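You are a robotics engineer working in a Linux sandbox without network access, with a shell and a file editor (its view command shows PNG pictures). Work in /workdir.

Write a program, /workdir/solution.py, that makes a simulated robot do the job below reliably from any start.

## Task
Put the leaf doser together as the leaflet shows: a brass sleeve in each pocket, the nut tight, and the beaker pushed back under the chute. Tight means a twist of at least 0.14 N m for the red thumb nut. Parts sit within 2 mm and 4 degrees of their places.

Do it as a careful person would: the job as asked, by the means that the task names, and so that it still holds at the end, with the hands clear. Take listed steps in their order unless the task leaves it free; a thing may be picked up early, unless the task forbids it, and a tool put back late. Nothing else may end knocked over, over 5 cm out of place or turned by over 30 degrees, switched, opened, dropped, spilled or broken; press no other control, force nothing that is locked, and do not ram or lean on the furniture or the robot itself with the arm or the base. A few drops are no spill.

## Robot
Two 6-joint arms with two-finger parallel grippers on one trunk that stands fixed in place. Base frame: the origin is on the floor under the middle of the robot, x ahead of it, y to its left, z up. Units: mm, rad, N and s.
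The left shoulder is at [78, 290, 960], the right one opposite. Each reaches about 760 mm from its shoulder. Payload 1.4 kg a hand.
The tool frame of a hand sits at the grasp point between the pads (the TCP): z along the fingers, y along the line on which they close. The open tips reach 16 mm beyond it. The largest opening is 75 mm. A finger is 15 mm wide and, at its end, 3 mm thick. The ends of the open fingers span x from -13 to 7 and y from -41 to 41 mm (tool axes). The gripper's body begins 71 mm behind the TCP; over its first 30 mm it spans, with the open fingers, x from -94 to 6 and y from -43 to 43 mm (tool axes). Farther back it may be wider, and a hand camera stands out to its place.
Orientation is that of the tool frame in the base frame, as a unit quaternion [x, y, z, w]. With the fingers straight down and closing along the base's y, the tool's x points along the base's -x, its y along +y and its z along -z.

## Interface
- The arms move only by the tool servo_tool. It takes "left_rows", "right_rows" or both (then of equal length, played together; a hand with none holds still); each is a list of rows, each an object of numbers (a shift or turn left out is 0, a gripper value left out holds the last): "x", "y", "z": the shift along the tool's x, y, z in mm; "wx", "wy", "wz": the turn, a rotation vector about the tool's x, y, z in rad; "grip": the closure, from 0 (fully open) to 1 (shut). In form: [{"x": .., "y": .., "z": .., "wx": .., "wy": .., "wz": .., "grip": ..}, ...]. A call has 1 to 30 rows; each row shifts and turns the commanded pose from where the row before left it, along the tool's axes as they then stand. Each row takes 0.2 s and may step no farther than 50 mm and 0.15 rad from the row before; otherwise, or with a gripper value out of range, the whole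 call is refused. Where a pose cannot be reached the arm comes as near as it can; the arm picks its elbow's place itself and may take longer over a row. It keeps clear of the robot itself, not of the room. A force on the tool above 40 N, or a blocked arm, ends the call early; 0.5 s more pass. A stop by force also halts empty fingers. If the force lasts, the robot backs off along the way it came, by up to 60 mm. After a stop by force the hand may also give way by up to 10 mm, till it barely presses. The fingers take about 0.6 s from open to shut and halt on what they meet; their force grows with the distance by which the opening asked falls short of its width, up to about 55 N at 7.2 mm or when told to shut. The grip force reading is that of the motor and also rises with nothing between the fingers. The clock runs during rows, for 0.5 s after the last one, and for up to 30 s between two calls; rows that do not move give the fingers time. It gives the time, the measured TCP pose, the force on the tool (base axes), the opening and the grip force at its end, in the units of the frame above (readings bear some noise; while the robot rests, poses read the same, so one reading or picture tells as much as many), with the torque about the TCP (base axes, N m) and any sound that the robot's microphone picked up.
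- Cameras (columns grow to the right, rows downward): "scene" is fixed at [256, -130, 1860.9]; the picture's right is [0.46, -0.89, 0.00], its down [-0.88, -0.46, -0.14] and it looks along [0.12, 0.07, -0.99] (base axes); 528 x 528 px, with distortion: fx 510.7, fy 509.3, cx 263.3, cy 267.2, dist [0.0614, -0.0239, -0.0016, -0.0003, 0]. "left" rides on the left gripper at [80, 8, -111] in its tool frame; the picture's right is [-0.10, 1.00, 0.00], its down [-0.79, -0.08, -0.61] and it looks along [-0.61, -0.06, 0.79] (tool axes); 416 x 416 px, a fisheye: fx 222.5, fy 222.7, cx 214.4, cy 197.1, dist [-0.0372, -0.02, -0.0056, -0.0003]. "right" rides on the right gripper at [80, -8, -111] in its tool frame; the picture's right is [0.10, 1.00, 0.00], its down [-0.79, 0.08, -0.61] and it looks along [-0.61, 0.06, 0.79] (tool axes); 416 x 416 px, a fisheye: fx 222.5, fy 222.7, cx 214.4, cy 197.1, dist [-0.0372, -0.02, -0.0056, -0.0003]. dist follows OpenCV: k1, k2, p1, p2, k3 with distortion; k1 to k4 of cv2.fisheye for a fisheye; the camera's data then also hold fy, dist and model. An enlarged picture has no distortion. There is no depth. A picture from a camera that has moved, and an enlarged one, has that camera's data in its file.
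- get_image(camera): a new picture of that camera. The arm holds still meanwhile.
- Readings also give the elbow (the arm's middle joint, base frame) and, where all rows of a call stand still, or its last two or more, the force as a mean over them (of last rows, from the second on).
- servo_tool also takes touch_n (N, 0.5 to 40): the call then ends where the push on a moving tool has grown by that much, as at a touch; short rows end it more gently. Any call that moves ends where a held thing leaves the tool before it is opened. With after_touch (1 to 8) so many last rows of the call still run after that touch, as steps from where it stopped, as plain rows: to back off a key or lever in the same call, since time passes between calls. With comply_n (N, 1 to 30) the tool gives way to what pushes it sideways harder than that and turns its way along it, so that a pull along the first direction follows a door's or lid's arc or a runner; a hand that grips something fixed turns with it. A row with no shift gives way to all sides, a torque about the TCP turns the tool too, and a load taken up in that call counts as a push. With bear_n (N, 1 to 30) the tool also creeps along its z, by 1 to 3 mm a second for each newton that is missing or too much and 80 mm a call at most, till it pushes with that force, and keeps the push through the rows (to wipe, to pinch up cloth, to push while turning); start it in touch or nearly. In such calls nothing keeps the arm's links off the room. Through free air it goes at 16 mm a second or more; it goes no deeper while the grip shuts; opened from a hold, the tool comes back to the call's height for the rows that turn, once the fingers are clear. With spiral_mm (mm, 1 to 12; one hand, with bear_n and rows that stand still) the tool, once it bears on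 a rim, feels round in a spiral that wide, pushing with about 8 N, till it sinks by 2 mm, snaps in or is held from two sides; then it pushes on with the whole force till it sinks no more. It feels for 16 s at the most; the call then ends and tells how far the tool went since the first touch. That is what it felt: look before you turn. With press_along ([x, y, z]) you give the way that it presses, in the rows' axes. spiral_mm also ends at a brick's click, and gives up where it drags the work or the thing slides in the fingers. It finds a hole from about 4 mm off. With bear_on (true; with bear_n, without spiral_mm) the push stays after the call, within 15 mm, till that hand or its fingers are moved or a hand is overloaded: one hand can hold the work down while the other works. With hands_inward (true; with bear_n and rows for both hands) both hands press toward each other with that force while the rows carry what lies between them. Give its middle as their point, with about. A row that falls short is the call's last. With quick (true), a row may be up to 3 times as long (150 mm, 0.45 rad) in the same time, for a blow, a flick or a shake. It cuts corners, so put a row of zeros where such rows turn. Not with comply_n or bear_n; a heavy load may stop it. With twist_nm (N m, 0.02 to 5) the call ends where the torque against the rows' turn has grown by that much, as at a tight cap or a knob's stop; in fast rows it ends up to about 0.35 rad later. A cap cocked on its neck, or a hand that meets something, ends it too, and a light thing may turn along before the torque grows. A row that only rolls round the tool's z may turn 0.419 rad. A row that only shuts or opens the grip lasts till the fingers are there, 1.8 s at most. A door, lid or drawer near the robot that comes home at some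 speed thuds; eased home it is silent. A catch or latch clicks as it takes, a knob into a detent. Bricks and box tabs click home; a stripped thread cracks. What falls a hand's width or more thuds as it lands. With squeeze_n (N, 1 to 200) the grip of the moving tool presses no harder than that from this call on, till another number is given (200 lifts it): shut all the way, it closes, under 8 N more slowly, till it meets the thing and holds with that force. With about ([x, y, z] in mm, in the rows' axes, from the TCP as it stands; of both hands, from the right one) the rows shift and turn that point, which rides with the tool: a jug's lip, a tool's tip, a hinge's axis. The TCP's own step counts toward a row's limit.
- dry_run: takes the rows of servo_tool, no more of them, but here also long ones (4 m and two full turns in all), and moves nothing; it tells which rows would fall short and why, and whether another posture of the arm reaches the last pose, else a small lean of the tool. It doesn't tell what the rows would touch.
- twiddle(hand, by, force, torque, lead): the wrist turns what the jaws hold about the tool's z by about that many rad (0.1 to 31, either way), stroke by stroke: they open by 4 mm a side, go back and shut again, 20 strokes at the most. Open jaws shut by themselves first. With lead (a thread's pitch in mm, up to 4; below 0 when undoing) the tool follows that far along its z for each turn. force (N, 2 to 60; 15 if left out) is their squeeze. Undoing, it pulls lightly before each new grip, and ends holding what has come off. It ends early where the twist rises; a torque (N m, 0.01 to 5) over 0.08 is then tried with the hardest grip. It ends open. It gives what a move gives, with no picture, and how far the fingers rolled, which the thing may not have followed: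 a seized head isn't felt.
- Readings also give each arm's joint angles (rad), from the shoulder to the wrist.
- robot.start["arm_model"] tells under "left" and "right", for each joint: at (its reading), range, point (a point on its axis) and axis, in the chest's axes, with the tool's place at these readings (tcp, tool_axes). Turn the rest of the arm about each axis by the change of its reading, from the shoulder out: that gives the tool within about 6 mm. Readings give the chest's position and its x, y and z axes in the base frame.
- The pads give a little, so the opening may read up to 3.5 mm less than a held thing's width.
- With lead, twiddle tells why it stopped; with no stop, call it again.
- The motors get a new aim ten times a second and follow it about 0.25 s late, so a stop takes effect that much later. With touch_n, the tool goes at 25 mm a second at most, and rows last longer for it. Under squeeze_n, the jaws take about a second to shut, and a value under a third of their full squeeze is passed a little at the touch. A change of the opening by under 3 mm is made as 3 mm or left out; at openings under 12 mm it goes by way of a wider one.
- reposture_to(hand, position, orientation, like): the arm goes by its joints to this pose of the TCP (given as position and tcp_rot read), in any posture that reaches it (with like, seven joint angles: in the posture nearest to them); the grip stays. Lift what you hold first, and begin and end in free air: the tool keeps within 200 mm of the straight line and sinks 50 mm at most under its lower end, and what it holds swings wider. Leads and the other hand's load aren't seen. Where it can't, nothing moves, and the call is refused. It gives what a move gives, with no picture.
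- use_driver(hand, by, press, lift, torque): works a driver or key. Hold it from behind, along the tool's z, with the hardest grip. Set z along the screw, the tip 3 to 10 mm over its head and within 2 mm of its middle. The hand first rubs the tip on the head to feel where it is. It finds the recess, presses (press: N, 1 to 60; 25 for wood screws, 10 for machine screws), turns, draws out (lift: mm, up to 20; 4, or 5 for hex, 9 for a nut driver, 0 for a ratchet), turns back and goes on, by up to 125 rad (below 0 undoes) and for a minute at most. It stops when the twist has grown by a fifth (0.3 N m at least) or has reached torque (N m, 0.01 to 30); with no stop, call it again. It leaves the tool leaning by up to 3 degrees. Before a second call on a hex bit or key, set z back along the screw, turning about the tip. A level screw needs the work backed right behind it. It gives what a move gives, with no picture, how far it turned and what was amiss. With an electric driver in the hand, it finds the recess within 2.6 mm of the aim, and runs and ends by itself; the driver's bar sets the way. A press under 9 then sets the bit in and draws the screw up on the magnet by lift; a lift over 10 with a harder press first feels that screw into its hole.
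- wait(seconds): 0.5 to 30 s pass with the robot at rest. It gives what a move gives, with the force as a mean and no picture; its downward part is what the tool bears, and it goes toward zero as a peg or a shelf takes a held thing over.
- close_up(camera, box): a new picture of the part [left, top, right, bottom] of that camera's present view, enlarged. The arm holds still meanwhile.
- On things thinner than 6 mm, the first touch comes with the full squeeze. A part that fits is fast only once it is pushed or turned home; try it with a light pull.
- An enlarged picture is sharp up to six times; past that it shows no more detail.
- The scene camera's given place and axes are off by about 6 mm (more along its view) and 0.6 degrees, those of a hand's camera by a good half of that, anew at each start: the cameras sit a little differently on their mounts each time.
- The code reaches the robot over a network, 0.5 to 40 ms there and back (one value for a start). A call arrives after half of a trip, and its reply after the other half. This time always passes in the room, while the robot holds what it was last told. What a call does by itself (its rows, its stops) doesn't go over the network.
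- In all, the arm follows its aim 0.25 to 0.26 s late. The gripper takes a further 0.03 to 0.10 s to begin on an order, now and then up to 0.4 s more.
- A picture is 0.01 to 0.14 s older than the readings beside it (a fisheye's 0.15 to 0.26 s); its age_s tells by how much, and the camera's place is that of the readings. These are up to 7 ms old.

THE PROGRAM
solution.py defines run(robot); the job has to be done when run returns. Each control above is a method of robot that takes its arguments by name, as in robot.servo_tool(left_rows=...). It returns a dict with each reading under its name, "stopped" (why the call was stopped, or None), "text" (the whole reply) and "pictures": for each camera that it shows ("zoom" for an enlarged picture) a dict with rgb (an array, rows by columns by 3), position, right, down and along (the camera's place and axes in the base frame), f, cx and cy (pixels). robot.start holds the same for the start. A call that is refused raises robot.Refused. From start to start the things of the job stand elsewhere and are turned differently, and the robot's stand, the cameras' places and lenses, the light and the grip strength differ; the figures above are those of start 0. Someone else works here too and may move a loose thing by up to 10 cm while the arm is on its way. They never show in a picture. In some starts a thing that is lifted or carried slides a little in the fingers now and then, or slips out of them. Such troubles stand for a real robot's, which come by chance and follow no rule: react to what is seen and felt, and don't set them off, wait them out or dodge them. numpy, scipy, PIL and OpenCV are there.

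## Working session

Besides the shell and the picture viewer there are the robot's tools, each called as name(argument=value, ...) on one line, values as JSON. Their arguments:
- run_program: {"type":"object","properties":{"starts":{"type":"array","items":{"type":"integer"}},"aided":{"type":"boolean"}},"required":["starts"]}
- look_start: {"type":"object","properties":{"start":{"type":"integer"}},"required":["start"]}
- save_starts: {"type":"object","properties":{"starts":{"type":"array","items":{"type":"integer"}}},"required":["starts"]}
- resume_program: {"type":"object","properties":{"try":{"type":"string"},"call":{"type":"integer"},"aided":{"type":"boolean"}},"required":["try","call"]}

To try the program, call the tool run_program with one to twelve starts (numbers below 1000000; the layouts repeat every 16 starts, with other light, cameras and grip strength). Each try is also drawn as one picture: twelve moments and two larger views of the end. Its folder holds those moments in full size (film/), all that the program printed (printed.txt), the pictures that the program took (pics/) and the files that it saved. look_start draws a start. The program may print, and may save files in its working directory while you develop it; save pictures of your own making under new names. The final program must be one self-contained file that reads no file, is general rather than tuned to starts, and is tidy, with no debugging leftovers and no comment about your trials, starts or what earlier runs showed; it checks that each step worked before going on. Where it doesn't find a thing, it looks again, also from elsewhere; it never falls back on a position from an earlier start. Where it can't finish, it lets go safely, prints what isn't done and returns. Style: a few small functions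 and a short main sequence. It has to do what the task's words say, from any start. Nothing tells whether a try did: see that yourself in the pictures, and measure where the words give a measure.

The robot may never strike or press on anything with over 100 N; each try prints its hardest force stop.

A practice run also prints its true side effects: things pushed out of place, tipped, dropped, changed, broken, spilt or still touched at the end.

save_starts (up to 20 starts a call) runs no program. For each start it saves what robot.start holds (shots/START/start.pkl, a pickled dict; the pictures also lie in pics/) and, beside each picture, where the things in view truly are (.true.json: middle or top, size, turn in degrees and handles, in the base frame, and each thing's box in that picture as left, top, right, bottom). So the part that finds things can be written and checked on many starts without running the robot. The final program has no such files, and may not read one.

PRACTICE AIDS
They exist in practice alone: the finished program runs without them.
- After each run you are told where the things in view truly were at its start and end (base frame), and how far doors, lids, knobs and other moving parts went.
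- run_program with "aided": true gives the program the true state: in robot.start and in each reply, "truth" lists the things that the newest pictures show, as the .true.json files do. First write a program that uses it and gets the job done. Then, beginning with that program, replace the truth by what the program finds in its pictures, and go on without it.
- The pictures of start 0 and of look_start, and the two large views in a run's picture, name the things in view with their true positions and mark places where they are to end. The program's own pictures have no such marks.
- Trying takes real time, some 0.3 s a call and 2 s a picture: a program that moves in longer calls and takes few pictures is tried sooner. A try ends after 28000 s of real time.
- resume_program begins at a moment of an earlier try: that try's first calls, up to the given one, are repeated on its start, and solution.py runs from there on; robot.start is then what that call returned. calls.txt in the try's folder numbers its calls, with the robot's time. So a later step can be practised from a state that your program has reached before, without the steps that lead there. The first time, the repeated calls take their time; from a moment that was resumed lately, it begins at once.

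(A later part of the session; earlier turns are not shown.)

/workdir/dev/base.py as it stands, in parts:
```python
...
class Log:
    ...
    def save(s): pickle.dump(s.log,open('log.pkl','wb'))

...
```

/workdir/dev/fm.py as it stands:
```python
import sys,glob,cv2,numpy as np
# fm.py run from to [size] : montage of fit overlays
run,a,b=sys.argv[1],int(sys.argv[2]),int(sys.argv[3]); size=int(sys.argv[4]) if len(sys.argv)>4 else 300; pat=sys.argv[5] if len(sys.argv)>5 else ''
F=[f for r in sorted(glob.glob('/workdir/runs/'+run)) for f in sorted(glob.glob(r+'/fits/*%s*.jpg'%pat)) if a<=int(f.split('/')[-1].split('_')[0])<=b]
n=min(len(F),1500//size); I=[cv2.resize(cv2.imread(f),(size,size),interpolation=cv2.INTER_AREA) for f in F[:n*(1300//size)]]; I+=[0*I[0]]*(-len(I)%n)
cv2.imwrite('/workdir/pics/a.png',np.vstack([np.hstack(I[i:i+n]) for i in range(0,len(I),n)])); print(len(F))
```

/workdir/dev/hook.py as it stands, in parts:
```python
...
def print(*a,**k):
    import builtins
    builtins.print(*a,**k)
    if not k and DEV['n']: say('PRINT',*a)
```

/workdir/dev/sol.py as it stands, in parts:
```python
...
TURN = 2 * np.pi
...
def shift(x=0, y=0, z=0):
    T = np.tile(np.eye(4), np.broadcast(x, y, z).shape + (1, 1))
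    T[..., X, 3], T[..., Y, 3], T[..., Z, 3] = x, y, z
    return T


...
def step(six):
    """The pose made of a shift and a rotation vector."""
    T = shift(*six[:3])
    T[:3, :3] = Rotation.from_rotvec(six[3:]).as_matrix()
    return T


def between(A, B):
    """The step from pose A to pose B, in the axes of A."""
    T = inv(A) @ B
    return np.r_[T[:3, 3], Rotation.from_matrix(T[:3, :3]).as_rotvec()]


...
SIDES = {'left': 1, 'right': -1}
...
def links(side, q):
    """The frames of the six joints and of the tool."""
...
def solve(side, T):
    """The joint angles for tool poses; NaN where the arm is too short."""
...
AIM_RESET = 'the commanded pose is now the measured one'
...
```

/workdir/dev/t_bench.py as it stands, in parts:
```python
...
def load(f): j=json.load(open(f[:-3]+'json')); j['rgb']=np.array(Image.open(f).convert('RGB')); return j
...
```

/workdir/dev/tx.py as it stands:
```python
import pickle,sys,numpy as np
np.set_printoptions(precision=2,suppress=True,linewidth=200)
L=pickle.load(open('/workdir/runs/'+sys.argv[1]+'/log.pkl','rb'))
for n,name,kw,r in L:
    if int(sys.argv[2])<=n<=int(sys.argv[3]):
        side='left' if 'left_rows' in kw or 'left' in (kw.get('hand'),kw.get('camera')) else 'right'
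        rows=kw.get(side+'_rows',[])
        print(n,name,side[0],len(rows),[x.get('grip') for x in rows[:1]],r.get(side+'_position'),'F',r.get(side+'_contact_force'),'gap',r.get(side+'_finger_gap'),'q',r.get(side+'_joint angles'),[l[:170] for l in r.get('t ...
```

View /workdir/pics/a.png

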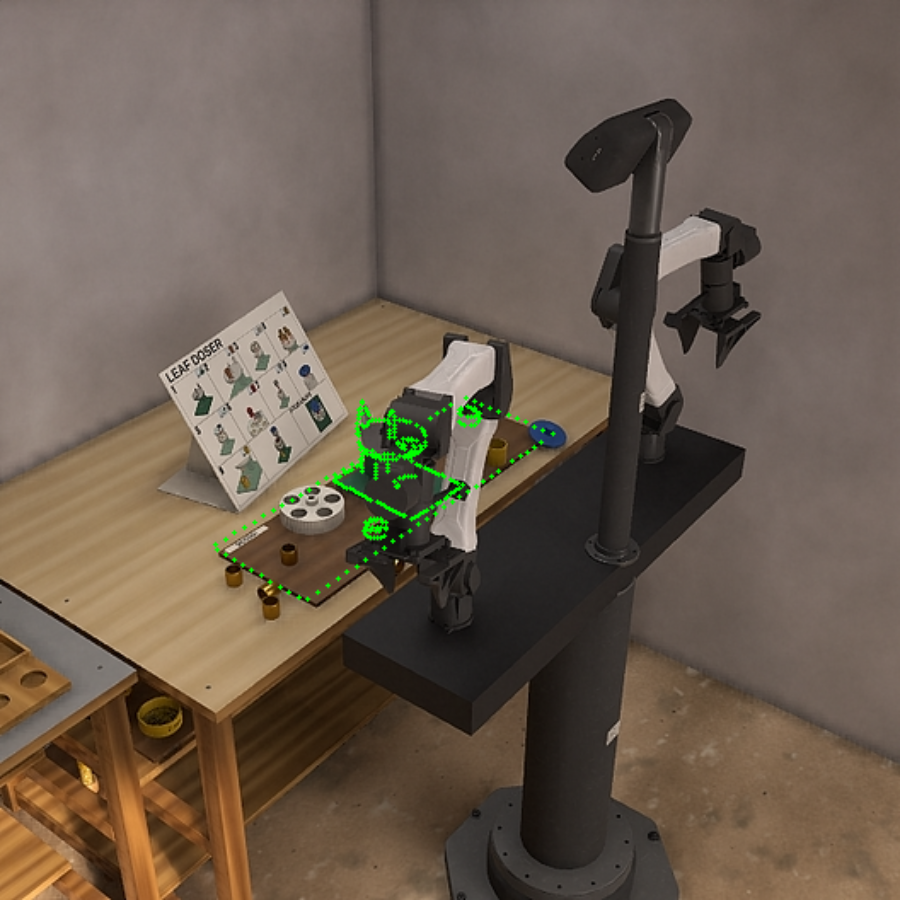

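```bash
cd /workdir && python3 - <<'E'
import glob,json,numpy as np
S={}
for f in glob.glob('runs/*/pics/000_scene.json')+glob.glob('shots/*/pics/000_scene.json'):
    n=int(f.split('/')[1].split('start')[-1]); j=json.load(open(f)); S[n]=(np.round(j['position']).astype(int).tolist(),round(j['f']))
print(len(S)); print('; '.join('%d %s f%d'%(n,*S[n]) for n in sorted(S)))
E
```

```text
40
0 [256, -130, 1861] f511; 1 [61, -362, 2132] f691; 2 [274, -95, 1867] f496; 3 [345, -66, 1849] f466; 4 [215, -105, 1880] f436; 5 [37, -65, 2193] f549; 6 [225, -486, 1680] f479; 7 [98, 62, 2158] f687; 8 [21, 695, 1434] f706; 9 [194, 96, 1873] f477; 10 [28, -80, 2183] f552; 11 [273, 136, 1876] f540; 12 [286, -154, 1871] f457; 13 [264, -86, 1882] f449; 14 [163, -143, 1813] f478; 15 [234, 578, 1664] f594; 17 [157, -181, 1870] f461; 18 [240, -266, 1817] f521; 24 [65, -352, 2211] f612; 26 [316, -162, 1899] f497; 27 [149, -35, 1822] f427; 33 [116, 187, 1870] f473; 39 [179, 671, 1458] f552; 40 [271, -268, 1876] f409; 42 [178, -316, 2197] f682; 49 [74, -261, 2163] f678; 50 [46, 232, 2173] f703; 53 [206, 521, 1715] f457; 55 [131, -211, 1787] f408; 57 [76, 936, 1612] f706; 58 [277, -142, 1891] f527; 59 [305, 178, 1853] f465; 60 [43, 456, 1746] f531; 64 [106, -286, 2190] f655; 67 [268, 264, 1863] f532; 68 [225, -122, 1880] f415; 70 [319, -97, 1860] f460; 72 [-806, 1458, 2032] f706; 74 [246, -206, 1872] f485; 78 [204, -185, 1860] f429
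```

```bash
cd /workdir && python3 -c "
from PIL import Image
a=Image.open('runs/031_start72/pics/000_scene.png').resize((800,800)); b=Image.open('runs/030_start57/pics/009_zoom.png').resize((800,800)); c=Image.new('RGB',(1600,800)); c.paste(a,(0,0)); c.paste(b,(800,0)); c.save('pics/a.png')"
```

```text
(no output)
```

View /workdir/pics/a.png

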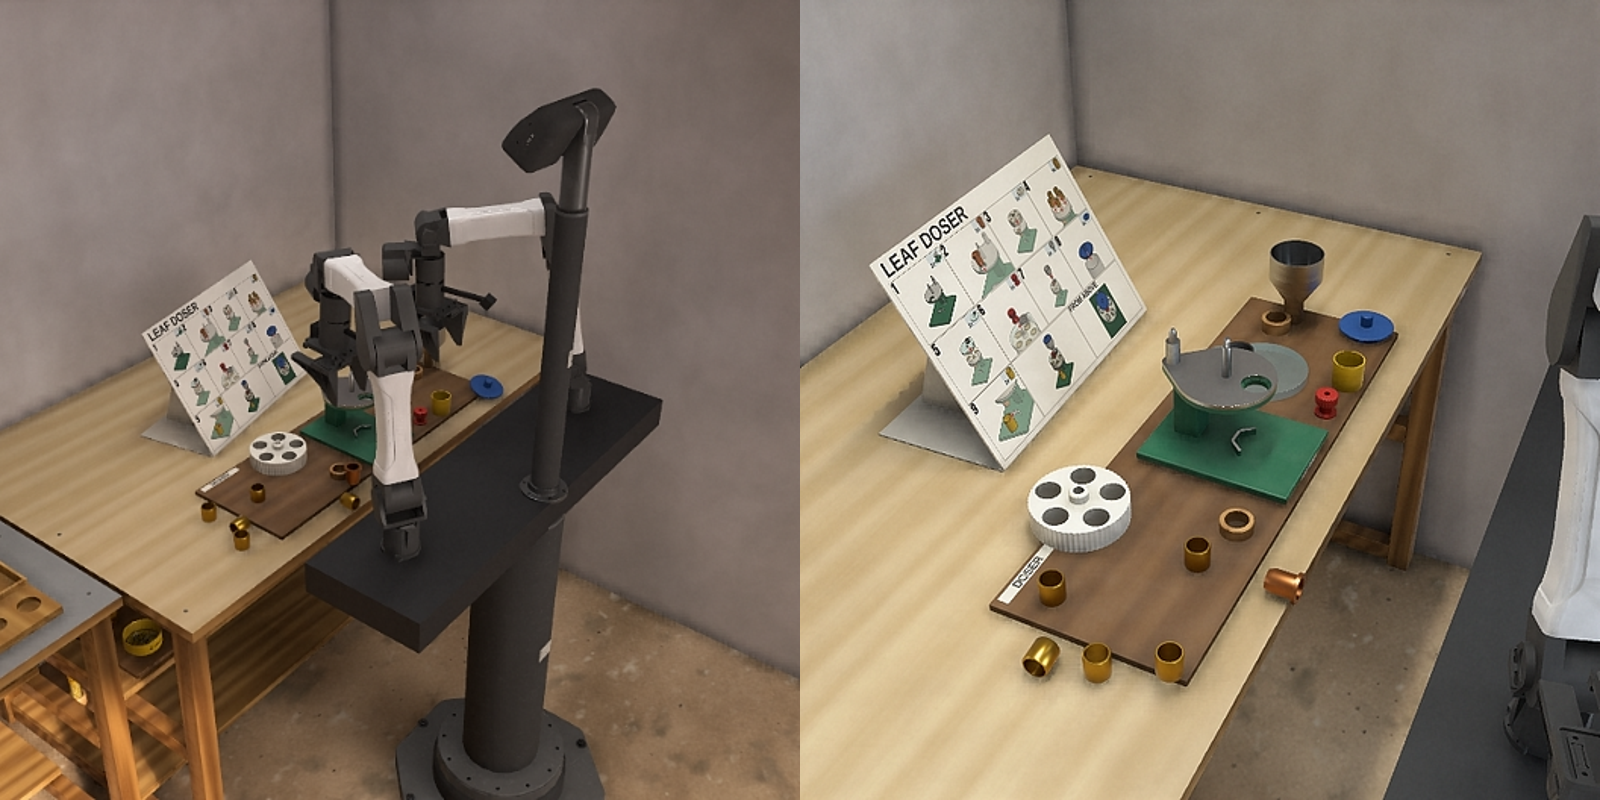

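save_starts(starts=[900,901,902,903,904,905,906,907,908,909,910,911,912,913,914,915,916,917,918,919])

```text
shots/900: start.pkl, pics/000_scene.true.json, pics/000_right.true.json, pics/000_left.true.json
shots/901: start.pkl, pics/000_scene.true.json, pics/000_right.true.json, pics/000_left.true.json
shots/902: start.pkl, pics/000_scene.true.json, pics/000_right.true.json, pics/000_left.true.json
shots/903: start.pkl, pics/000_scene.true.json, pics/000_right.true.json, pics/000_left.true.json
shots/904: start.pkl, pics/000_scene.true.json, pics/000_right.true.json, pics/000_left.true.json
shots/905: start.pkl, pics/000_scene.true.json, pics/000_right.true.json, pics/000_left.true.json
shots/906: start.pkl, pics/000_scene.true.json, pics/000_right.true.json, pics/000_left.true.json
shots/907: start.pkl, pics/000_scene.true.json, pics/000_right.true.json, pics/000_left.true.json
shots/908: start.pkl, pics/000_scene.true.json, pics/000_right.true.json, pics/000_left.true.json
shots/909: start.pkl, pics/000_scene.true.json, pics/000_right.true.json, pics/000_left.true.json
shots/910: start.pkl, pics/000_scene.true.json, pics/000_right.true.json, pics/000_left.true.json
shots/911: start.pkl, pics/000_scene.true.json, pics/000_right.true.json, pics/000_left.true.json
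shots/912: start.pkl, pics/000_scene.true.json, pics/000_right.true.json, pics/000_left.true.json
shots/913: start.pkl, pics/000_scene.true.json, pics/000_right.true.json, pics/000_left.true.json
shots/914: start.pkl, pics/000_scene.true.json, pics/000_right.true.json, pics/000_left.true.json
shots/915: start.pkl, pics/000_scene.true.json, pics/000_right.true.json, pics/000_left.true.json
shots/916: start.pkl, pics/000_scene.true.json, pics/000_right.true.json, pics/000_left.true.json
shots/917: start.pkl, pics/000_scene.true.json, pics/000_right.true.json, pics/000_left.true.json
shots/918: start.pkl, pics/000_scene.true.json, pics/000_right.true.json, pics/000_left.true.json
shots/919: start.pkl, pics/000_scene.true.json, pics/000_right.true.json, pics/000_left.true.json
```

```bash
cd /workdir && export OMP_NUM_THREADS=1; grep -v ' fit ' runs/031_start74/log.txt | grep -v " app " | awk '$1>=195 && $1<=600' | grep -v NUT | cut -c1-200 | head -70
```

```text
197 update 1s sleeve [504. 357. 745.] tilt 0 az 0 -> sleeve [497. 360. 745.] tilt 0 az -15 0.60 missing ['nut']
197 plan sleeve left pitch 60 gap 51.8 stage False 1s
199 PRINT the sleeve is not where it was
202 update 2s sleeve [497. 360. 745.] tilt 0 az -15 -> sleeve [544. 346. 745.] tilt 0 az -15 0.52 missing ['nut']
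202 plan sleeve left pitch 70 gap 51.8 stage False 1s
208 taken 29.1 [ 1.1  0.1  1.  -0.  -0.3 -0.4]
212 HIGH [ 0.6  2.2 39.8]
214 HOVER [-0.6  0.7 33.6]
216 PROBE [ 1.8 -1.5 29.3]
219 PROBE [-0.1 -0.4 21.8]
220 DOWN [-0.3, 1.1, 2.1]
225 END [ 0.2  0.4 -0.   0.7 -1.2 -0. ]
225 ===== put the cover in place 8 122
230 update 9s cover [ 652. -223.  754.] tilt 0 az 179 -> cover [ 651. -225.  754.] tilt 0 az 124 0.67 missing ['nut']
230 plan cover right pitch 48 gap 62 stage cover [ 620. -512.  744.] tilt 0 az 0 8s
238 taken 39.8 [-0.2  0.   1.  -0.2  0.4 -0. ]
241 SET [ 3.4 -0.3  1.3]
245 update 2s cover [ 620. -512.  744.] tilt 0 az 0 -> nut [ 767. -357.  745.] tilt 89 az 6 0.53 missing ['cover']
260 update 5s None -> cover [ 624. -511.  744.] tilt 0 az 170 0.42 missing []
262 update 4s cover [ 624. -511.  744.] tilt 0 az 170 -> cover [ 625. -513.  744.] tilt 0 az 42 0.54 missing []
262 plan cover right pitch 54 gap 62 stage False 0s
270 taken 39.5 [-1.1  0.1 -0.9  0.4  0.1 -0.3]
274 HIGH [-1.1 -2.3 32.4]
276 HOVER [ 0.2 -0.5 19.5]
278 PROBE [-0.7  0.8 11.4]
281 PROBE [ 5.9  0.5 15.9]
284 PROBE [-0.7  0.6 10. ]
287 PROBE [-0.4  0.7  7.1]
288 DOWN [6.3, 2.5, 1.1]
291 END [-0.5  0.7  0.3 -0.2  0.1 -0.5]
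291 ===== put the nut in place 9 162
293 update 3s nut [ 767. -357.  745.] tilt 89 az 6 -> nut [ 768. -355.  745.] tilt 91 az 8 0.38 missing []
293 plan hopper right pitch 42 gap 25.0 stage hopper [ 620. -512.  763.] tilt 71 az 90 7s
301 taken 3.4 [-0.8  1.   0.2  0.6  0.7  0.3]
304 SET [ 2.7  0.3 -0.1]
308 update 3s nut [ 768. -355.  745.] tilt 91 az 8 -> nut [ 771. -352.  745.] tilt 90 az 8 0.52 missing []
308 plan nut right pitch 140 gap 52.0 stage nut [ 500. -513.  745.] tilt 90 az 60 8s
314 taken 27.4 [-0.1  0.1 -0.6  0.9 -2.7  0.4]
317 SET [-1.8 -0.5  1.4]
321 update 6s nut [ 500. -513.  745.] tilt 90 az 60 -> nut [ 498. -511.  745.] tilt 90 az 65 0.50 missing []
321 plan nut right pitch 70 gap 52.4 stage False 1s
329 taken 29.4 [ 0.7  0.1 -2.6  0.   0.1 -0. ]
333 HIGH [ 1.5 -2.4 13.5]
335 HOVER [-0.2 -0.9  9.7]
337 PROBE [ 1.5 -0.9  4.6]
340 END [ 0.4 -0.5  0.6 -0.1 -0.5 -0. ]
340 ===== tighten the nut 10 201
511 ===== put the hopper in place 11 216
513 update 23s hopper [ 620. -512.  763.] tilt 71 az 90 -> hopper [ 614. -519.  760.] tilt 74 az 99 0.57 missing []
513 plan hopper right pitch 58 gap 25.0 stage False 1s
521 PRINT the hopper is not in the fingers
525 update 7s hopper [ 647. -478.  788.] tilt 0 az 0 -> hopper [ 672. -532.  762.] tilt 72 az 68 0.68 missing []
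525 plan hopper right pitch 58 gap 25.0 stage False 0s
533 PRINT the hopper is not in the fingers
537 update 8s hopper [ 712. -490.  788.] tilt 0 az 0 -> hopper [ 676. -534.  762.] tilt 72 az 61 0.49 missing []
537 plan hopper right pitch 58 gap 25.0 stage False 0s
540 PRINT the hopper cannot be gripped as planned
543 update 7s hopper [ 681. -534.  762.] tilt 72 az 58 ->  missing ['hopper']
558 update 10s None -> hopper [ 669. -530.  761.] tilt 72 az 60 0.47 missing []
560 update 8s hopper [ 669. -530.  761.] tilt 72 az 60 ->  missing ['hopper']
562 update 14s None -> beaker [ 502. -253.  764.] tilt 8 az -32 0.47 missing ['hopper']
566 update 14s None ->  missing ['hopper']
569 update 10s None ->  missing ['hopper']
572 update 10s None ->  missing ['hopper']
576 update 7s None ->  missing ['hopper']
581 update 5s None ->  missing ['hopper']
585 update 9s None ->  missing ['hopper']
589 update 7s None ->  missing ['hopper']
```

```bash
cd /workdir && export OMP_NUM_THREADS=1; python3 dev/fm.py 031_start74 513 561 380; grep -E ' fit | app ' runs/031_start74/log.txt | awk '$1>=513 && $1<=541' | cut -c1-130;  python3 dev/tx.py 031_start74 517 521 | cut -c1-200; python3 - <<'E'
import glob,json,numpy as np
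print('; '.join('%s %s f%d'%(f[6:9],np.round(j['position']).astype(int).tolist(),j['f']) for f in sorted(glob.glob('shots/9??/pics/000_scene.json')) for j in [json.load(open(f))]))
E
```

```text
11
515   fit r hopper 0.62 [ 0.7  1.5  3.7  0.9 -1.6  0.2] sd [8.1 5.9 4.5 3.6 6.3 3.4] -> [0.8 0.5 0.3 0.4 0.4 3. ]
516   app [21.2 -4.8 17.3] q [ -9.1   6.1 -88.2  57.1  34.2 -42.4] F [-1.9, 0.7, 1.8]
517   app [17.2 -4.5 18.5] q [ -4.1  -0.9 -67.2  33.1  12.2 -24.4] F [-3.1, 1.5, 2.7]
518   app [ 6.5 -3.1  1.6] q [ -4.1   8.1 -39.2  38.1   5.2 -10.4] F [-1.6, 0.3, 1.0]
521   fit r held hopper 0.08 [ 0.4  4.2 17.4  2.1  5.3 -0.6] sd [14.4  3.3  6.1  1.7  6.9  1.7] -> [2.8 2.2 1.1 1.1 1.  1.7]
527   fit r hopper 0.64 [-11.2   1.2  -0.7   0.3   0.5   0.1] sd [8.8 5.1 5.3 3.  6.6 3.6] -> [0.5 0.4 0.3 0.3 0.3 3.1]
528   app [14.1 -0.8  2.6] q [ -2.4  42.7 -95.6  38.8  26.3 -41.7] F [-8.3, 0.3, 3.9]
529   app [12.5 -1.   8.6] q [ -2.4  23.7 -72.6  19.8  20.3 -24.7] F [-4.1, 1.5, 2.0]
530   app [11.8  2.  15.5] q [  3.6   5.7 -57.6  10.8   7.3  -8.7] F [-3.2, 1.4, 1.1]
533   fit r held hopper 0.04 [-5.2 -0.9  5.4 -0.3  4.4 -0.1] sd [16.   3.8  6.3  1.7  6.9  1.7] -> [6.3 2.7 3.2 1.2 3.  1.7]
540   fit r hopper 0.52 [ 13.2 -17.7  14.6   1.4   1.4  -3.6] sd [8.6 4.5 5.3 3.  6.6 3.6] -> [1.2 0.5 0.5 0.5 0.7 3.1]
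517 servo_tool r 19 [None] [631.1, -488.4, 825.6] F [-3.1, 1.5, 2.7] gap 24.9 q [-0.239, 0.881, 0.0, 1.798, -0.656, 1.593, -1.45] []
518 servo_tool r 19 [None] [620.8, -486.0, 810.0] F [-1.6, 0.3, 1.0] gap 24.9 q [-0.239, 0.89, 0.0, 1.826, -0.651, 1.6, -1.436] []
519 servo_tool r 3 [1.0] [620.5, -486.1, 808.5] F [-2.9, 1.2, 1.9] gap 0.0 q [-0.239, 0.892, 0.0, 1.824, -0.651, 1.6, -1.438] []
520 servo_tool r 10 [None] [632.6, -487.8, 855.5] F [-0.1, 0.2, -0.9] gap 0.0 q [-0.239, 0.789, 0.0, 1.758, -0.466, 1.592, -1.459] []
521 close_up r 0 [] None F None gap None q None []
900 [-527, 658, 2198] f705; 901 [287, -331, 1791] f448; 902 [288, 28, 1870] f459; 903 [215, -14, 1830] f467; 904 [270, -216, 1887] f415; 905 [-536, 1879, 1627] f705; 906 [117, -17, 2220] f534; 907 [407, 801, 1528] f519; 908 [235, -220, 1846] f453; 909 [182, -543, 1615] f495; 910 [-297, 717, 2236] f705; 911 [285, -316, 1817] f461; 912 [290, -254, 1842] f445; 913 [-20, 241, 2140] f657; 914 [274, -244, 1830] f539; 915 [238, -169, 1865] f487; 916 [161, -336, 2186] f575; 917 [192, 579, 1668] f475; 918 [104, -302, 2132] f661; 919 [267, 837, 1139] f539
```

View /workdir/pics/a.png

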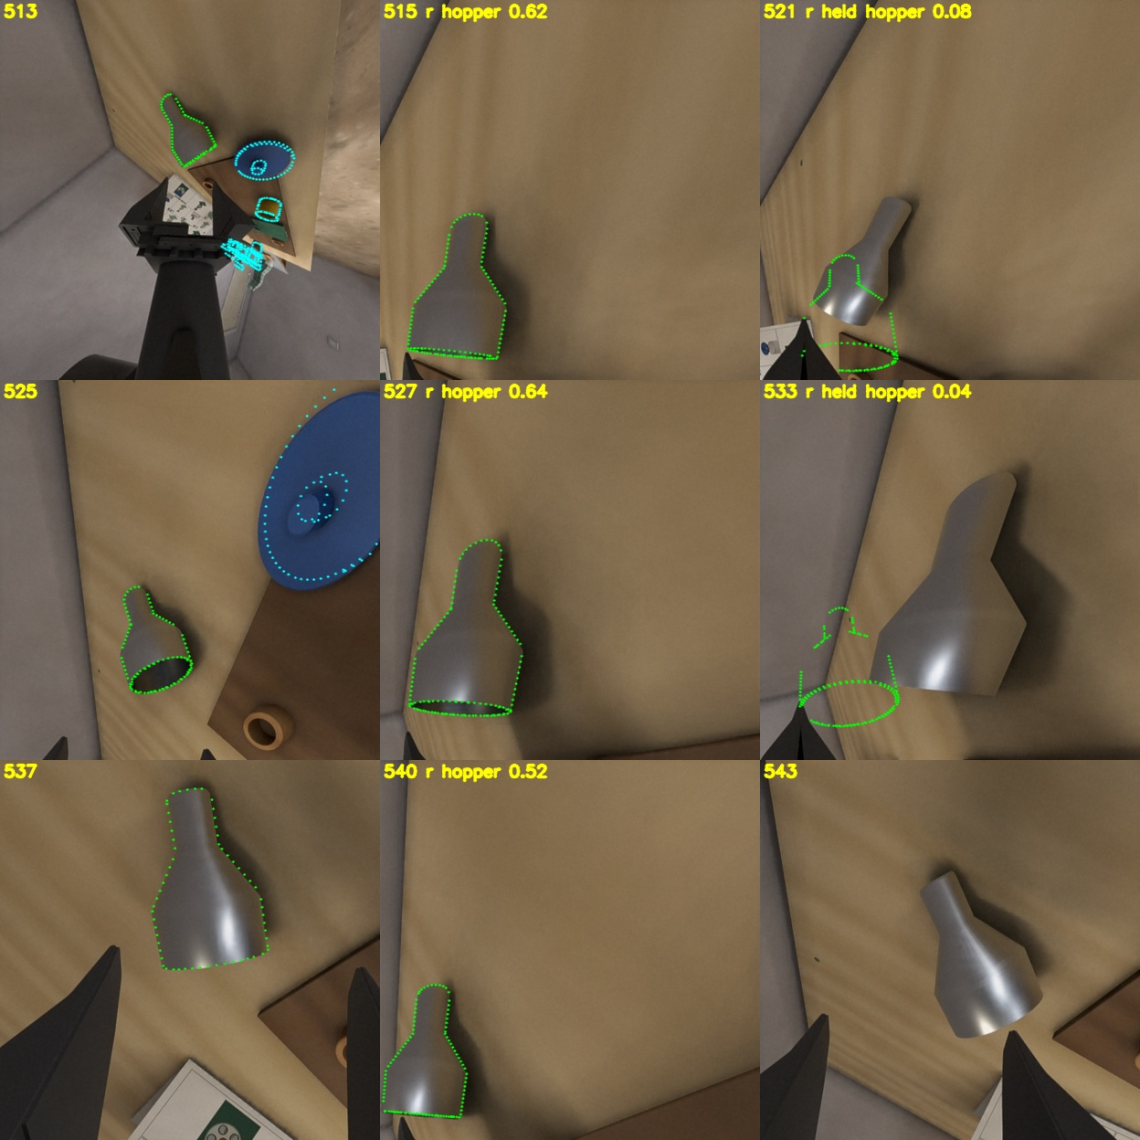

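```bash
cd /workdir && export OMP_NUM_THREADS=1; cat > dev/aimerr.py <<'E'
# aimerr.py RUN from to: aim minus reading for each move
import sys,pickle
exec(open('/workdir/dev/sol.py').read()); np.set_printoptions(precision=0,suppress=True,linewidth=200)
def qof(r,n):
    s=SIDES[n]; q=np.array(r[n+'_joint angles'])[[0,1,3,4,5,6]]-(0,0,0,0,TURN/4,0); return q*(-s,1,1,1,s,-s)
d='/workdir/runs/'+sys.argv[1]; L=pickle.load(open(d+'/log.pkl','rb')); st=pickle.load(open(d+'/start.pkl','rb')); aim={n:links(SIDES[n],qof(st,n))[-1] for n in SIDES}
known={'time_s','chest position','chest axes'}
for n,name,kw,r in L:
    if name=='reposture_to':
        T=shift(*kw['position']); T[:3,:3]=Rotation.from_quat(kw['orientation']).as_matrix(); h=kw['hand']; aim[h]=T
    elif name=='servo_tool':
        h='left' if 'left_rows' in kw else 'right'
        for row in kw[h+'_rows']: aim[h]=aim[h]@step(np.array([row[a] for a in('x','y','z','wx','wy','wz')]))
    else: continue
    if AIM_RESET in (r.get('stopped') or ''): aim={n:links(SIDES[n],qof(r,n))[-1] for n in SIDES}
    odd=[l[:200] for l in r['text'].split('\n') if l and not l.startswith(('left_','right_','time_s','chest'))]
    if int(sys.argv[2])<=n<=int(sys.argv[3]) and (len(sys.argv)<5 or h[0]==sys.argv[4] or odd): print(n,name[:5],h[0],len(kw.get(h+'_rows',[])),(solve(SIDES[h],aim[h])-qof(r,h))*1000,np.round(qof(r,h),2).tolist(),*odd)
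E
python3 dev/aimerr.py 031_start74 290 545 r | awk 'NR<22 || $1>500' | cut -c1-220
```

```text
290 servo r 10 [  4.  26. -33.  22.   6.   3.] [0.4, 1.05, 0.55, 0.74, -0.11, 0.15] right joints allow a turn about the tool's z of: [1.92, -2.269]
292 servo r 15 [ -1. -12.  -3.   1.   7. -10.] [-0.17, 0.74, 1.05, 0.76, 0.12, -0.71] right joints allow a turn about the tool's z of: [2.793, -1.222]
294 servo r 13 [  7.  21. -19. -11.  -7.   5.] [-0.12, 0.74, 1.31, 0.42, -0.13, 0.2] right joints allow a turn about the tool's z of: [1.745, -2.269]
296 servo r 16 [-2. 16. -8. -3.  7. -4.] [-0.12, 0.93, 1.12, 0.42, -0.13, 0.19] right joints allow a turn about the tool's z of: [1.92, -2.269]
297 servo r 18 [-4. 11. -5.  1.  6. -6.] [-0.12, 0.93, 1.12, 0.41, -0.13, 0.19] right joints allow a turn about the tool's z of: [1.92, -2.269]
298 servo r 18 [ -4.  20. -15.   5.  11.  -7.] [-0.12, 0.92, 1.13, 0.4, -0.13, 0.19] right joints allow a turn about the tool's z of: [1.92, -2.269]
299 servo r 3 [-3. 16. -8.  1. 13. -5.] [-0.12, 0.92, 1.12, 0.41, -0.14, 0.19] right joints allow a turn about the tool's z of: [1.92, -2.269]
300 servo r 10 [ -3. -33.  -8.  -8.   7.  -2.] [-0.12, 0.89, 1.02, 0.56, -0.14, 0.19] right joints allow a turn about the tool's z of: [1.92, -2.269]
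302 servo r 18 [  6.  12.   2. -43. -10. -14.] [-0.08, 0.99, 1.69, -0.87, -0.75, -1.05] right joints allow a turn about the tool's z of: [3.142, -0.873]
303 servo r 15 [  4.   8. -11. -42.   8.  -0.] [-0.07, 1.11, 1.66, -0.96, -0.76, -1.06] right joints allow a turn about the tool's z of: [3.142, -0.873]
304 servo r 18 [  5.  19. -13. -27.   3.   1.] [-0.07, 1.14, 1.64, -1.01, -0.75, -1.06] right joints allow a turn about the tool's z of: [3.142, -0.873]
305 servo r 3 [  5.  17. -13. -18.   3.   1.] [-0.07, 1.14, 1.64, -1.02, -0.75, -1.06] right joints allow a turn about the tool's z of: [3.142, -0.873]
306 servo r 10 [  5. -16.   9. -18. -10.   4.] [-0.01, 1.06, 1.81, -1.09, -0.82, -1.04] right joints allow a turn about the tool's z of: [2.967, -0.873]
307 servo r 18 [  4.  27. -23. -16.   3.   3.] [0.14, 0.92, 1.18, 0.25, -0.56, 0.6] right joints allow a turn about the tool's z of: [1.396, -2.618]
309 servo r 13 [ -2.  12.   4. -27.  12.  -9.] [-0.05, 1.33, 0.65, 0.26, -0.05, -0.36] right joints allow a turn about the tool's z of: [2.443, -1.571]
311 servo r 16 [ 2. 20. -1. -9. 12.  7.] [-0.06, 1.46, 0.6, 0.18, -0.04, -0.38] right joints allow a turn about the tool's z of: [2.443, -1.571]
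312 servo r 3 [ 2. 20. -5. -4.  7.  7.] [-0.06, 1.46, 0.6, 0.18, -0.04, -0.38] right joints allow a turn about the tool's z of: [2.443, -1.571]
313 servo r 10 [  2. -29.  15. -16.   5.   4.] [-0.06, 1.36, 0.6, 0.28, -0.04, -0.37] right joints allow a turn about the tool's z of: [2.443, -1.571]
315 servo r 23 [ -3.  22. -12.  13.  12. -12.] [-0.74, 1.02, 1.16, 1.06, 0.95, -1.87] right joints allow a turn about the tool's z of: [1.745, -0.175]
316 servo r 15 [  4.  16.   6. -14.  12.   5.] [-0.74, 1.1, 1.18, 0.97, 0.96, -1.87] right joints allow a turn about the tool's z of: [1.745, -0.175]
317 servo r 18 [  6.  39.  -3. -22.  15.   0.] [-0.75, 1.11, 1.18, 0.96, 0.96, -1.87] right joints allow a turn about the tool's z of: [1.571, -0.175]
501 servo r 3 [  2.   4.  39. -69. -26.  30.] [0.24, 0.73, 1.5, -0.16, 0.64, -0.26] right joints allow a turn about the tool's z of: [2.269, -1.745]
502 servo r 17 [ 16.  39. -32.  40. -58.  64.] [0.57, 0.8, 1.34, 0.01, -0.72, 0.4] right joints allow a turn about the tool's z of: [1.571, -2.443]
503 servo r 3 [ 14.  35. -30.  38. -49.  61.] [0.57, 0.8, 1.34, 0.01, -0.73, 0.4] right joints allow a turn about the tool's z of: [1.571, -2.443]
504 servo r 21 [ -0.   2.  44. -72. -18.  34.] [0.24, 0.74, 1.49, -0.16, 0.64, -0.27] right joints allow a turn about the tool's z of: [2.269, -1.745]
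506 servo r 3 [  2.   0.  46. -74. -25.  38.] [0.24, 0.74, 1.49, -0.16, 0.64, -0.27] right joints allow a turn about the tool's z of: [2.269, -1.745]
507 servo r 17 [ 19.  31. -20.  38. -60.  52.] [0.56, 0.81, 1.34, 0.01, -0.72, 0.4] right joints allow a turn about the tool's z of: [1.571, -2.443]
508 servo r 3 [ 14.  31. -20.  40. -46.  51.] [0.57, 0.81, 1.34, 0.01, -0.73, 0.4] right joints allow a turn about the tool's z of: [1.571, -2.443]
509 servo r 21 [  2.   0.  46. -73. -21.  33.] [0.24, 0.74, 1.49, -0.16, 0.64, -0.27] right joints allow a turn about the tool's z of: [2.269, -1.745]
511 servo r 10 [  2. -50.  60. -75. -24.  36.] [0.24, 0.7, 1.35, 0.06, 0.66, -0.3] right joints allow a turn about the tool's z of: [2.269, -1.745]
512 servo r 17 [ -2. -66. 122. -90. -17.  38.] [-0.32, 0.62, 1.66, 0.2, 0.23, -1.02] right joints allow a turn about the tool's z of: [3.142, -0.873]
514 servo r 12 [  8.   8.  81. -95. -30.  33.] [-0.22, 0.76, 1.96, -0.66, -0.05, -1.46] right joints allow a turn about the tool's z of: [3.491, -0.524]
516 servo r 17 [  5.  15.  77. -45. -28.  36.] [-0.24, 0.89, 1.78, -0.63, -0.0, -1.47] right joints allow a turn about the tool's z of: [3.491, -0.524]
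517 servo r 19 [  5.  18.  73. -38. -21.  34.] [-0.24, 0.88, 1.8, -0.66, -0.02, -1.45] right joints allow a turn about the tool's z of: [3.491, -0.524]
518 servo r 19 [  7.  10.  61. -60. -21.  34.] [-0.24, 0.89, 1.83, -0.65, -0.03, -1.44] right joints allow a turn about the tool's z of: [3.491, -0.524]
519 servo r 3 [  7.   8.  63. -60. -21.  36.] [-0.24, 0.89, 1.82, -0.65, -0.03, -1.44] right joints allow a turn about the tool's z of: [3.491, -0.524]
520 servo r 10 [  4. -40.  74. -60. -17.  29.] [-0.24, 0.79, 1.76, -0.47, -0.02, -1.46] right joints allow a turn about the tool's z of: [3.491, -0.524]
522 servo r 9 [  1. -50.  91. -70. -14.  27.] [-0.24, 0.73, 1.69, -0.35, -0.02, -1.48] right joints allow a turn about the tool's z of: [3.491, -0.524]
523 servo r 3 [  1. -50.  91. -70. -14.  27.] [-0.24, 0.73, 1.69, -0.35, -0.02, -1.48] right joints allow a turn about the tool's z of: [3.491, -0.524]
524 servo r 16 [  6. -10.  48.  -4. -11.  73.] [0.14, 0.85, 1.08, 0.79, -0.84, -0.18] right joints allow a turn about the tool's z of: [2.269, -1.92]
526 servo r 12 [ -1.  -9.  88. -49. -24.  36.] [-0.03, 1.25, 1.18, -0.59, -0.81, -1.11] right joints allow a turn about the tool's z of: [3.142, -0.873]
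528 servo r 17 [ -2. -17.  85. -28. -19.  34.] [-0.09, 1.36, 1.01, -0.52, -0.76, -1.13] right joints allow a turn about the tool's z of: [3.142, -0.873]
529 servo r 19 [ -0. -15.  79. -26. -27.  34.] [-0.09, 1.35, 1.04, -0.54, -0.77, -1.11] right joints allow a turn about the tool's z of: [3.142, -0.873]
530 servo r 18 [ -5. -10.  80. -28. -26.  31.] [-0.08, 1.33, 1.05, -0.55, -0.78, -1.09] right joints allow a turn about the tool's z of: [3.142, -0.873]
531 servo r 3 [ -5. -10.  80. -28. -26.  31.] [-0.08, 1.33, 1.05, -0.55, -0.78, -1.09] right joints allow a turn about the tool's z of: [3.142, -0.873]
532 servo r 10 [ -4. -69. 119. -44. -25.  30.] [-0.08, 1.26, 0.99, -0.43, -0.77, -1.12] right joints allow a turn about the tool's z of: [3.142, -0.873]
534 servo r 9 [ -4. -79. 125. -59. -21.  29.] [-0.08, 1.22, 0.95, -0.34, -0.75, -1.14] right joints allow a turn about the tool's z of: [3.142, -0.873]
535 servo r 3 [ -4. -78. 123. -54. -23.  34.] [-0.08, 1.22, 0.96, -0.35, -0.75, -1.14] right joints allow a turn about the tool's z of: [3.142, -0.873]
536 servo r 15 [ -12. -148.  324. -168.   18.   44.] [-0.26, 1.02, 0.5, 1.31, -0.17, -0.9] right joints allow a turn about the tool's z of: [0.0, -1.047]
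538 servo r 14 [  243.   267.   643. -1796.  -821.   -99.] [-0.26, 1.1, 0.33, 1.4, -0.17, -0.9] right hand out of reach, approached as far as the arm can: row 1 (row 1: the arm can't take that pose from this posture; sho
539 repos r 0 [  2.  42. -12.  12. -15.  -8.] [-0.02, 1.32, 0.98, -0.41, -0.98, -0.99]
541 servo r 9 [  2. -21.  -1.  15.  -4.  -5.] [-0.02, 1.24, 1.02, -0.37, -0.98, -1.0] right joints allow a turn about the tool's z of: [2.967, -1.047]
542 servo r 14 [ -6. -18.  -1.   6.  13.   7.] [-0.36, 0.78, 1.13, 0.64, -0.06, -0.62] right joints allow a turn about the tool's z of: [2.793, -1.396]
544 servo r 27 [-6.  1.  5.  7. 10.  3.] [-1.79, -0.5, 2.0, 1.39, -0.01, -0.0] right joints allow a turn about the tool's z of: [2.269, -2.269]
```

```bash
cd /workdir && export OMP_NUM_THREADS=1; sed -i "s/l.startswith(('left_','right_','time_s','chest'))/l.startswith(('left_','right_','time_s','chest')) and 'joints allow' not in l/" dev/aimerr.py; python3 dev/aimerr.py 031_start74 326 510 r | awk '$4>=19 || NF>19 || $1<352' | cut -c1-260 | head -60
```

```text
326 servo r 19 [  4.  33.   5. -29.  12.   3.] [-0.23, 1.04, 1.28, 0.76, -0.37, -1.32]
327 servo r 3 [  4.  31.   5. -27.  10.   3.] [-0.23, 1.05, 1.28, 0.76, -0.37, -1.32]
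328 servo r 10 [  3. -23.  -4.   1.   4.   3.] [-0.23, 0.96, 1.26, 0.87, -0.36, -1.32]
330 servo r 21 [  7.  14.  -8. -24.   6.   2.] [0.35, 0.52, 1.62, -0.17, 0.17, -0.04]
331 servo r 15 [  3.  10.  15. -18.  10.   6.] [0.35, 0.59, 1.66, -0.29, 0.17, -0.04]
334 servo r 16 [  4.  13.   9. -16.  12.   8.] [0.35, 0.6, 1.68, -0.32, 0.18, -0.04]
336 servo r 18 [  6.  19.  16. -20.   8.   9.] [0.35, 0.61, 1.69, -0.35, 0.19, -0.04]
338 servo r 3 [  4.  17.  16. -20.   8.   9.] [0.35, 0.61, 1.69, -0.35, 0.19, -0.04]
339 servo r 10 [  6. -18.  -7.   3.   5.   8.] [0.35, 0.54, 1.61, -0.2, 0.19, -0.04]
341 servo r 8 [ -3.   9.   1. -10.   5.  -4.] [0.26, 0.64, 1.5, -0.13, 0.6, -0.21]
343 servo r 15 [  3.  15.  17. -22.  15.   3.] [0.25, 0.7, 1.55, -0.23, 0.59, -0.21]
344 servo r 3 [  2.  15.  10. -13.   3.   2.] [0.25, 0.7, 1.55, -0.24, 0.6, -0.21]
345 servo r 17 [ 2. 25. -8. -9.  2. -2.] [0.6, 0.82, 1.31, 0.05, -0.84, 0.48]
346 servo r 3 [ 2. 27. -8. -9.  4. -5.] [0.6, 0.81, 1.31, 0.05, -0.84, 0.48]
347 servo r 21 [ -5.  15.  -6.   7.  13. -12.] [0.25, 0.7, 1.55, -0.23, 0.59, -0.21]
349 servo r 3 [-5. 15. -6.  6.  8. -8.] [0.25, 0.7, 1.55, -0.23, 0.6, -0.21]
350 servo r 17 [ 4. 22. -5. -4. -5. -1.] [0.59, 0.82, 1.31, 0.05, -0.84, 0.48]
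351 servo r 3 [ 4. 24. -5. -4. -5. -3.] [0.59, 0.81, 1.31, 0.05, -0.84, 0.49]
352 servo r 21 [ -3.  15.  -4.   2.  10. -11.] [0.25, 0.7, 1.55, -0.22, 0.6, -0.21]
356 servo r 21 [-2. 15. -5. -0.  3. -3.] [0.25, 0.7, 1.55, -0.22, 0.6, -0.22]
360 servo r 21 [-0. 14. -3.  2.  3. -6.] [0.25, 0.7, 1.55, -0.22, 0.6, -0.22]
364 servo r 21 [-3. 10.  1. -2.  5. -2.] [0.25, 0.71, 1.54, -0.22, 0.6, -0.22]
369 servo r 21 [ 2. 16. -7.  4. -3. -4.] [0.24, 0.7, 1.55, -0.22, 0.61, -0.22]
373 servo r 21 [ -2.  12.   4. -10.  -0.  -0.] [0.25, 0.71, 1.54, -0.21, 0.61, -0.23]
377 servo r 21 [  2.  14.   2. -10.  -5.  -4.] [0.24, 0.7, 1.54, -0.21, 0.61, -0.22]
381 servo r 21 [-2. 10.  3. -4.  3.  0.] [0.25, 0.71, 1.54, -0.22, 0.6, -0.23]
386 servo r 21 [ -1.  12.   7. -17.  -3.   4.] [0.25, 0.71, 1.54, -0.2, 0.61, -0.23]
390 servo r 21 [ -1.   7.  11. -17.  -3.   4.] [0.25, 0.71, 1.53, -0.2, 0.61, -0.23]
394 servo r 21 [ -1.  11.  12. -20.  -3.   6.] [0.25, 0.71, 1.53, -0.2, 0.61, -0.23]
398 servo r 21 [ -1.   7.  11. -19.  -4.   1.] [0.25, 0.71, 1.53, -0.2, 0.61, -0.23]
403 servo r 21 [  1.   5.  14. -16.  -9.   4.] [0.24, 0.72, 1.53, -0.21, 0.61, -0.23]
407 servo r 21 [  0.  11.  10. -20.  -6.   8.] [0.24, 0.71, 1.53, -0.2, 0.61, -0.24]
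411 servo r 21 [  0.   4.  17. -22. -10.   7.] [0.24, 0.72, 1.53, -0.2, 0.61, -0.24]
415 servo r 21 [  0.   8.  17. -29.  -8.  11.] [0.24, 0.72, 1.53, -0.2, 0.61, -0.24]
420 servo r 21 [  2.   9.  13. -25. -13.  17.] [0.24, 0.72, 1.53, -0.2, 0.62, -0.25]
424 servo r 21 [  1.   9.  14. -24.  -6.  10.] [0.24, 0.72, 1.53, -0.2, 0.61, -0.24]
428 servo r 21 [  1.   5.  25. -38.  -8.  15.] [0.24, 0.72, 1.52, -0.18, 0.61, -0.24]
432 servo r 21 [  1.   5.  30. -49. -12.  19.] [0.24, 0.72, 1.51, -0.18, 0.62, -0.25]
437 servo r 21 [  2.   6.  27. -45. -16.  16.] [0.24, 0.72, 1.52, -0.18, 0.62, -0.24]
441 servo r 21 [  2.   8.  22. -40. -16.  15.] [0.24, 0.72, 1.52, -0.19, 0.62, -0.24]
445 servo r 21 [  2.   5.  32. -54. -18.  24.] [0.24, 0.72, 1.51, -0.17, 0.62, -0.25]
449 servo r 21 [  1.   5.  32. -51. -11.  19.] [0.24, 0.72, 1.51, -0.18, 0.62, -0.25]
454 servo r 21 [  3.   5.  28. -41. -18.  20.] [0.24, 0.73, 1.51, -0.19, 0.63, -0.25]
459 servo r 21 [  0.   1.  37. -58. -17.  26.] [0.24, 0.73, 1.5, -0.17, 0.63, -0.26]
464 servo r 21 [  3.   3.  31. -45. -20.  23.] [0.24, 0.73, 1.51, -0.18, 0.63, -0.26]
469 servo r 21 [  3.   2.  36. -56. -19.  24.] [0.24, 0.73, 1.5, -0.18, 0.63, -0.26]
474 servo r 21 [  3.   2.  33. -57. -16.  26.] [0.24, 0.73, 1.51, -0.18, 0.63, -0.26]
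479 servo r 21 [  2.   3.  38. -60. -21.  25.] [0.24, 0.73, 1.5, -0.17, 0.63, -0.26]
484 servo r 21 [  4.   1.  43. -69. -25.  29.] [0.24, 0.74, 1.5, -0.16, 0.64, -0.26]
489 servo r 21 [  1.   1.  36. -60. -21.  32.] [0.24, 0.74, 1.5, -0.17, 0.64, -0.26]
494 servo r 21 [  2.  -0.  43. -67. -18.  30.] [0.24, 0.74, 1.5, -0.17, 0.64, -0.26]
499 servo r 21 [  2.   4.  39. -65. -17.  30.] [0.24, 0.73, 1.5, -0.17, 0.63, -0.26]
504 servo r 21 [ -0.   2.  44. -72. -18.  34.] [0.24, 0.74, 1.49, -0.16, 0.64, -0.27]
509 servo r 21 [  2.   0.  46. -73. -21.  33.] [0.24, 0.74, 1.49, -0.16, 0.64, -0.27]
```

```bash
cd /workdir && export OMP_NUM_THREADS=1; cat > /tmp/o.py <<'E'
import sys,pickle,glob
exec(open('/workdir/dev/sol.py').read()); np.set_printoptions(precision=0,suppress=True,linewidth=200)
def qof(r,n):
    s=SIDES[n]; q=np.array(r[n+'_joint angles'])[[0,1,3,4,5,6]]-(0,0,0,0,TURN/4,0); return q*(-s,1,1,1,s,-s)
for d in sorted(glob.glob('/workdir/runs/03[01]*')):
    try: L=pickle.load(open(d+'/log.pkl','rb')); st=pickle.load(open(d+'/start.pkl','rb'))
    except Exception: continue
    nut=[int(l[:3]) for l in open(d+'/log.txt') if ' NUT ' in l]
    if not nut: continue
    aim={n:links(SIDES[n],qof(st,n))[-1] for n in SIDES}; E=[]
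    for n,name,kw,r in L:
        if name=='reposture_to':
            T=shift(*kw['position']); T[:3,:3]=Rotation.from_quat(kw['orientation']).as_matrix(); h=kw['hand']; aim[h]=T
        elif name=='servo_tool':
            h='left' if 'left_rows' in kw else 'right'
            for row in kw[h+'_rows']: aim[h]=aim[h]@step(np.array([row[a] for a in('x','y','z','wx','wy','wz')]))
            if AIM_RESET in (r.get('stopped') or ''): aim={n:links(SIDES[n],qof(r,n))[-1] for n in SIDES}
            if nut[0]<=n<=nut[-1] and len(kw[h+'_rows'])>5 and kw[h+'_rows'][0].get('grip'): E.append(between(links(SIDES[h],qof(r,h))[-1],aim[h])*(1,1,1,1000,1000,1000)); rows=kw[h+'_rows']
    E=np.array(E); print(d[-2:],h[0],len(E),'drift',E[-4:].mean(0)-E[:4].mean(0),'first',E[:4].mean(0))
    if d.endswith('74'): print([list(x.values())[:6] for x in rows])
E
python3 /tmp/o.py; sed -n '400,402p' runs/031_start74/calls.txt | cut -c1-300
```

```text
49 r 34 drift [-0.  0. -0. -5. -2. 15.] first [  2.  -1.   2. -14.  -2.   0.]
50 l 31 drift [  0.  -0.   0.  14.   3. -13.] first [ 2. -2.  1. -4.  2. -5.]
57 r 32 drift [ -1.   0.  -0. -11.  -8.  -3.] first [ 4. -2.  2. -7.  7.  3.]
59 l 32 drift [ 0. -0. -0. -2. -5. -9.] first [ 3. -2.  1. -5.  0.  4.]
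60 l 32 drift [ -0.   0.   1.   3. -24.  10.] first [ 3. -1.  1. -6. -1.  4.]
64 r 32 drift [  0.   0.   1.  -4. -11.  17.] first [ 2. -1.  2. -9. 10.  2.]
67 r 39 drift [  0.   1.   0.  39. -11.  14.] first [ 4. -2.  2. -3. 10.  2.]
68 l 35 drift [  0.  -0.   1.  14. -28.   3.] first [  4.  -2.   2. -11.  -1.  11.]
74 l 36 drift [  1.   0.  -0.  27. -22.  15.] first [ 6. -1.  2. -5.  8.  1.]
[[-3.2, 1.3, -1.4, 0.035, -0.033, 0.013], [-10.8, -0.6, -2.3, -0.076, -0.011, -0.009], [-11.7, -1.2, -3.5, -0.075, -0.02, -0.013], [0.3, -0.5, 0.3, -0.064, 0.001, -0.024], [-0.2, -0.7, -0.6, -0.063, -0.003, -0.024], [0.2, -0.7, 0.2, -0.064, 0.001, -0.023], [-0.1, -0.6, -0.6, -0.063, -0.002, -0.025], [0.1, -0.8, 0.0, -0.064, 0.001, -0.023], [-0.1, -0.7, -0.6, -0.063, -0.002, -0.024], [0.1, -0.8, -0.0, -0.064, 0.001, -0.023], [-0.1, -0.8, -0.8, -0.063, -0.001, -0.023], [-0.0, -0.7, -0.1, -0.063, 0.001, -0.023], [-0.1, -0.8, -0.8, -0.064, -0.002, -0.024], [10.6, -1.0, 3.7, -0.064, 0.026, -0.018], [10.5, -0.9, 2.9, -0.065, 0.023, -0.016], [-0.1, -0.7, -0.2, -0.064, 0.001, -0.022], [-0.2, -0.7, -1.1, -0.064, -0.002, -0.021], [-0.0, -0.6, -0.2, -0.063, 0.001, -0.022], [-0.3, -0.6, -1.1, -0.064, -0.002, -0.021], [-0.0, -0.0, -0.0, 0.0, -0.0, -0.0], [-0.0, -0.0, -0.0, 0.0, -0.0, -0.0]]
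78 r 44 drift [  1.   0.  -0.   2.  -7. -12.] first [ -0.  -1.   2. -10.   5.  -5.]
400 1077.2 s servo_tool
401 1081.1 s servo_tool
402 1082.9 s servo_tool
```

```bash
cd /workdir && export OMP_NUM_THREADS=1; cat > /tmp/o.py <<'E'
import sys,pickle,glob
exec(open('/workdir/dev/sol.py').read()); np.set_printoptions(precision=0,suppress=True,linewidth=200)
def qof(r,n):
    s=SIDES[n]; q=np.array(r[n+'_joint angles'])[[0,1,3,4,5,6]]-(0,0,0,0,TURN/4,0); return q*(-s,1,1,1,s,-s)
R=[]
for d in sorted(glob.glob('/workdir/runs/03[01]*')):
    try: L=pickle.load(open(d+'/log.pkl','rb')); st=pickle.load(open(d+'/start.pkl','rb'))
    except Exception: continue
    nut=[int(l[:3]) for l in open(d+'/log.txt') if ' NUT ' in l]
    if nut: R.append((d,L,st,nut))
V={'none':lambda w:w,'deg.1':lambda w:np.radians(np.degrees(w).round(1)),'deg.01':lambda w:np.radians(np.degrees(w).round(2)),'dead1':lambda w:w*(abs(w)>.0015),'deadnorm':lambda w:w*(norm(w)>.0025)}
for key,f in V.items():
  out=[]
  for d,L,st,nut in R:
    aim={n:links(SIDES[n],qof(st,n))[-1] for n in SIDES}; E=[]
    for n,name,kw,r in L:
        if name=='servo_tool' and nut[0]-3<=n<=nut[-1]:
            h='left' if 'left_rows' in kw else 'right'
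            for row in kw[h+'_rows']:
                six=np.array([row[a] for a in('x','y','z','wx','wy','wz')]); six[3:]=f(six[3:]); aim[h]=aim[h]@step(six)
            if len(kw[h+'_rows'])>5 and kw[h+'_rows'][0].get('grip'): E.append((aim[h],links(SIDES[h],qof(r,h))[-1]))
    dr=[between(E[2][0],a)-between(E[2][1],b) for a,b in E]; out.append(round(norm((np.mean(dr[-4:],0)-np.mean(dr[:4],0))[3:])*1000))
  print(key,out)
E
python3 /tmp/o.py
```

```text
none [13, 21, 14, 12, 27, 21, 44, 33, 40, 14]
deg.1 [146, 200, 94, 108, 246, 78, 211, 201, 188, 140]
deg.01 [2, 3, 2, 4, 3, 3, 3, 2, 2, 3]
dead1 [97, 20, 137, 42, 103, 118, 99, 97, 94, 39]
deadnorm [14, 21, 14, 11, 27, 21, 45, 32, 40, 15]
```

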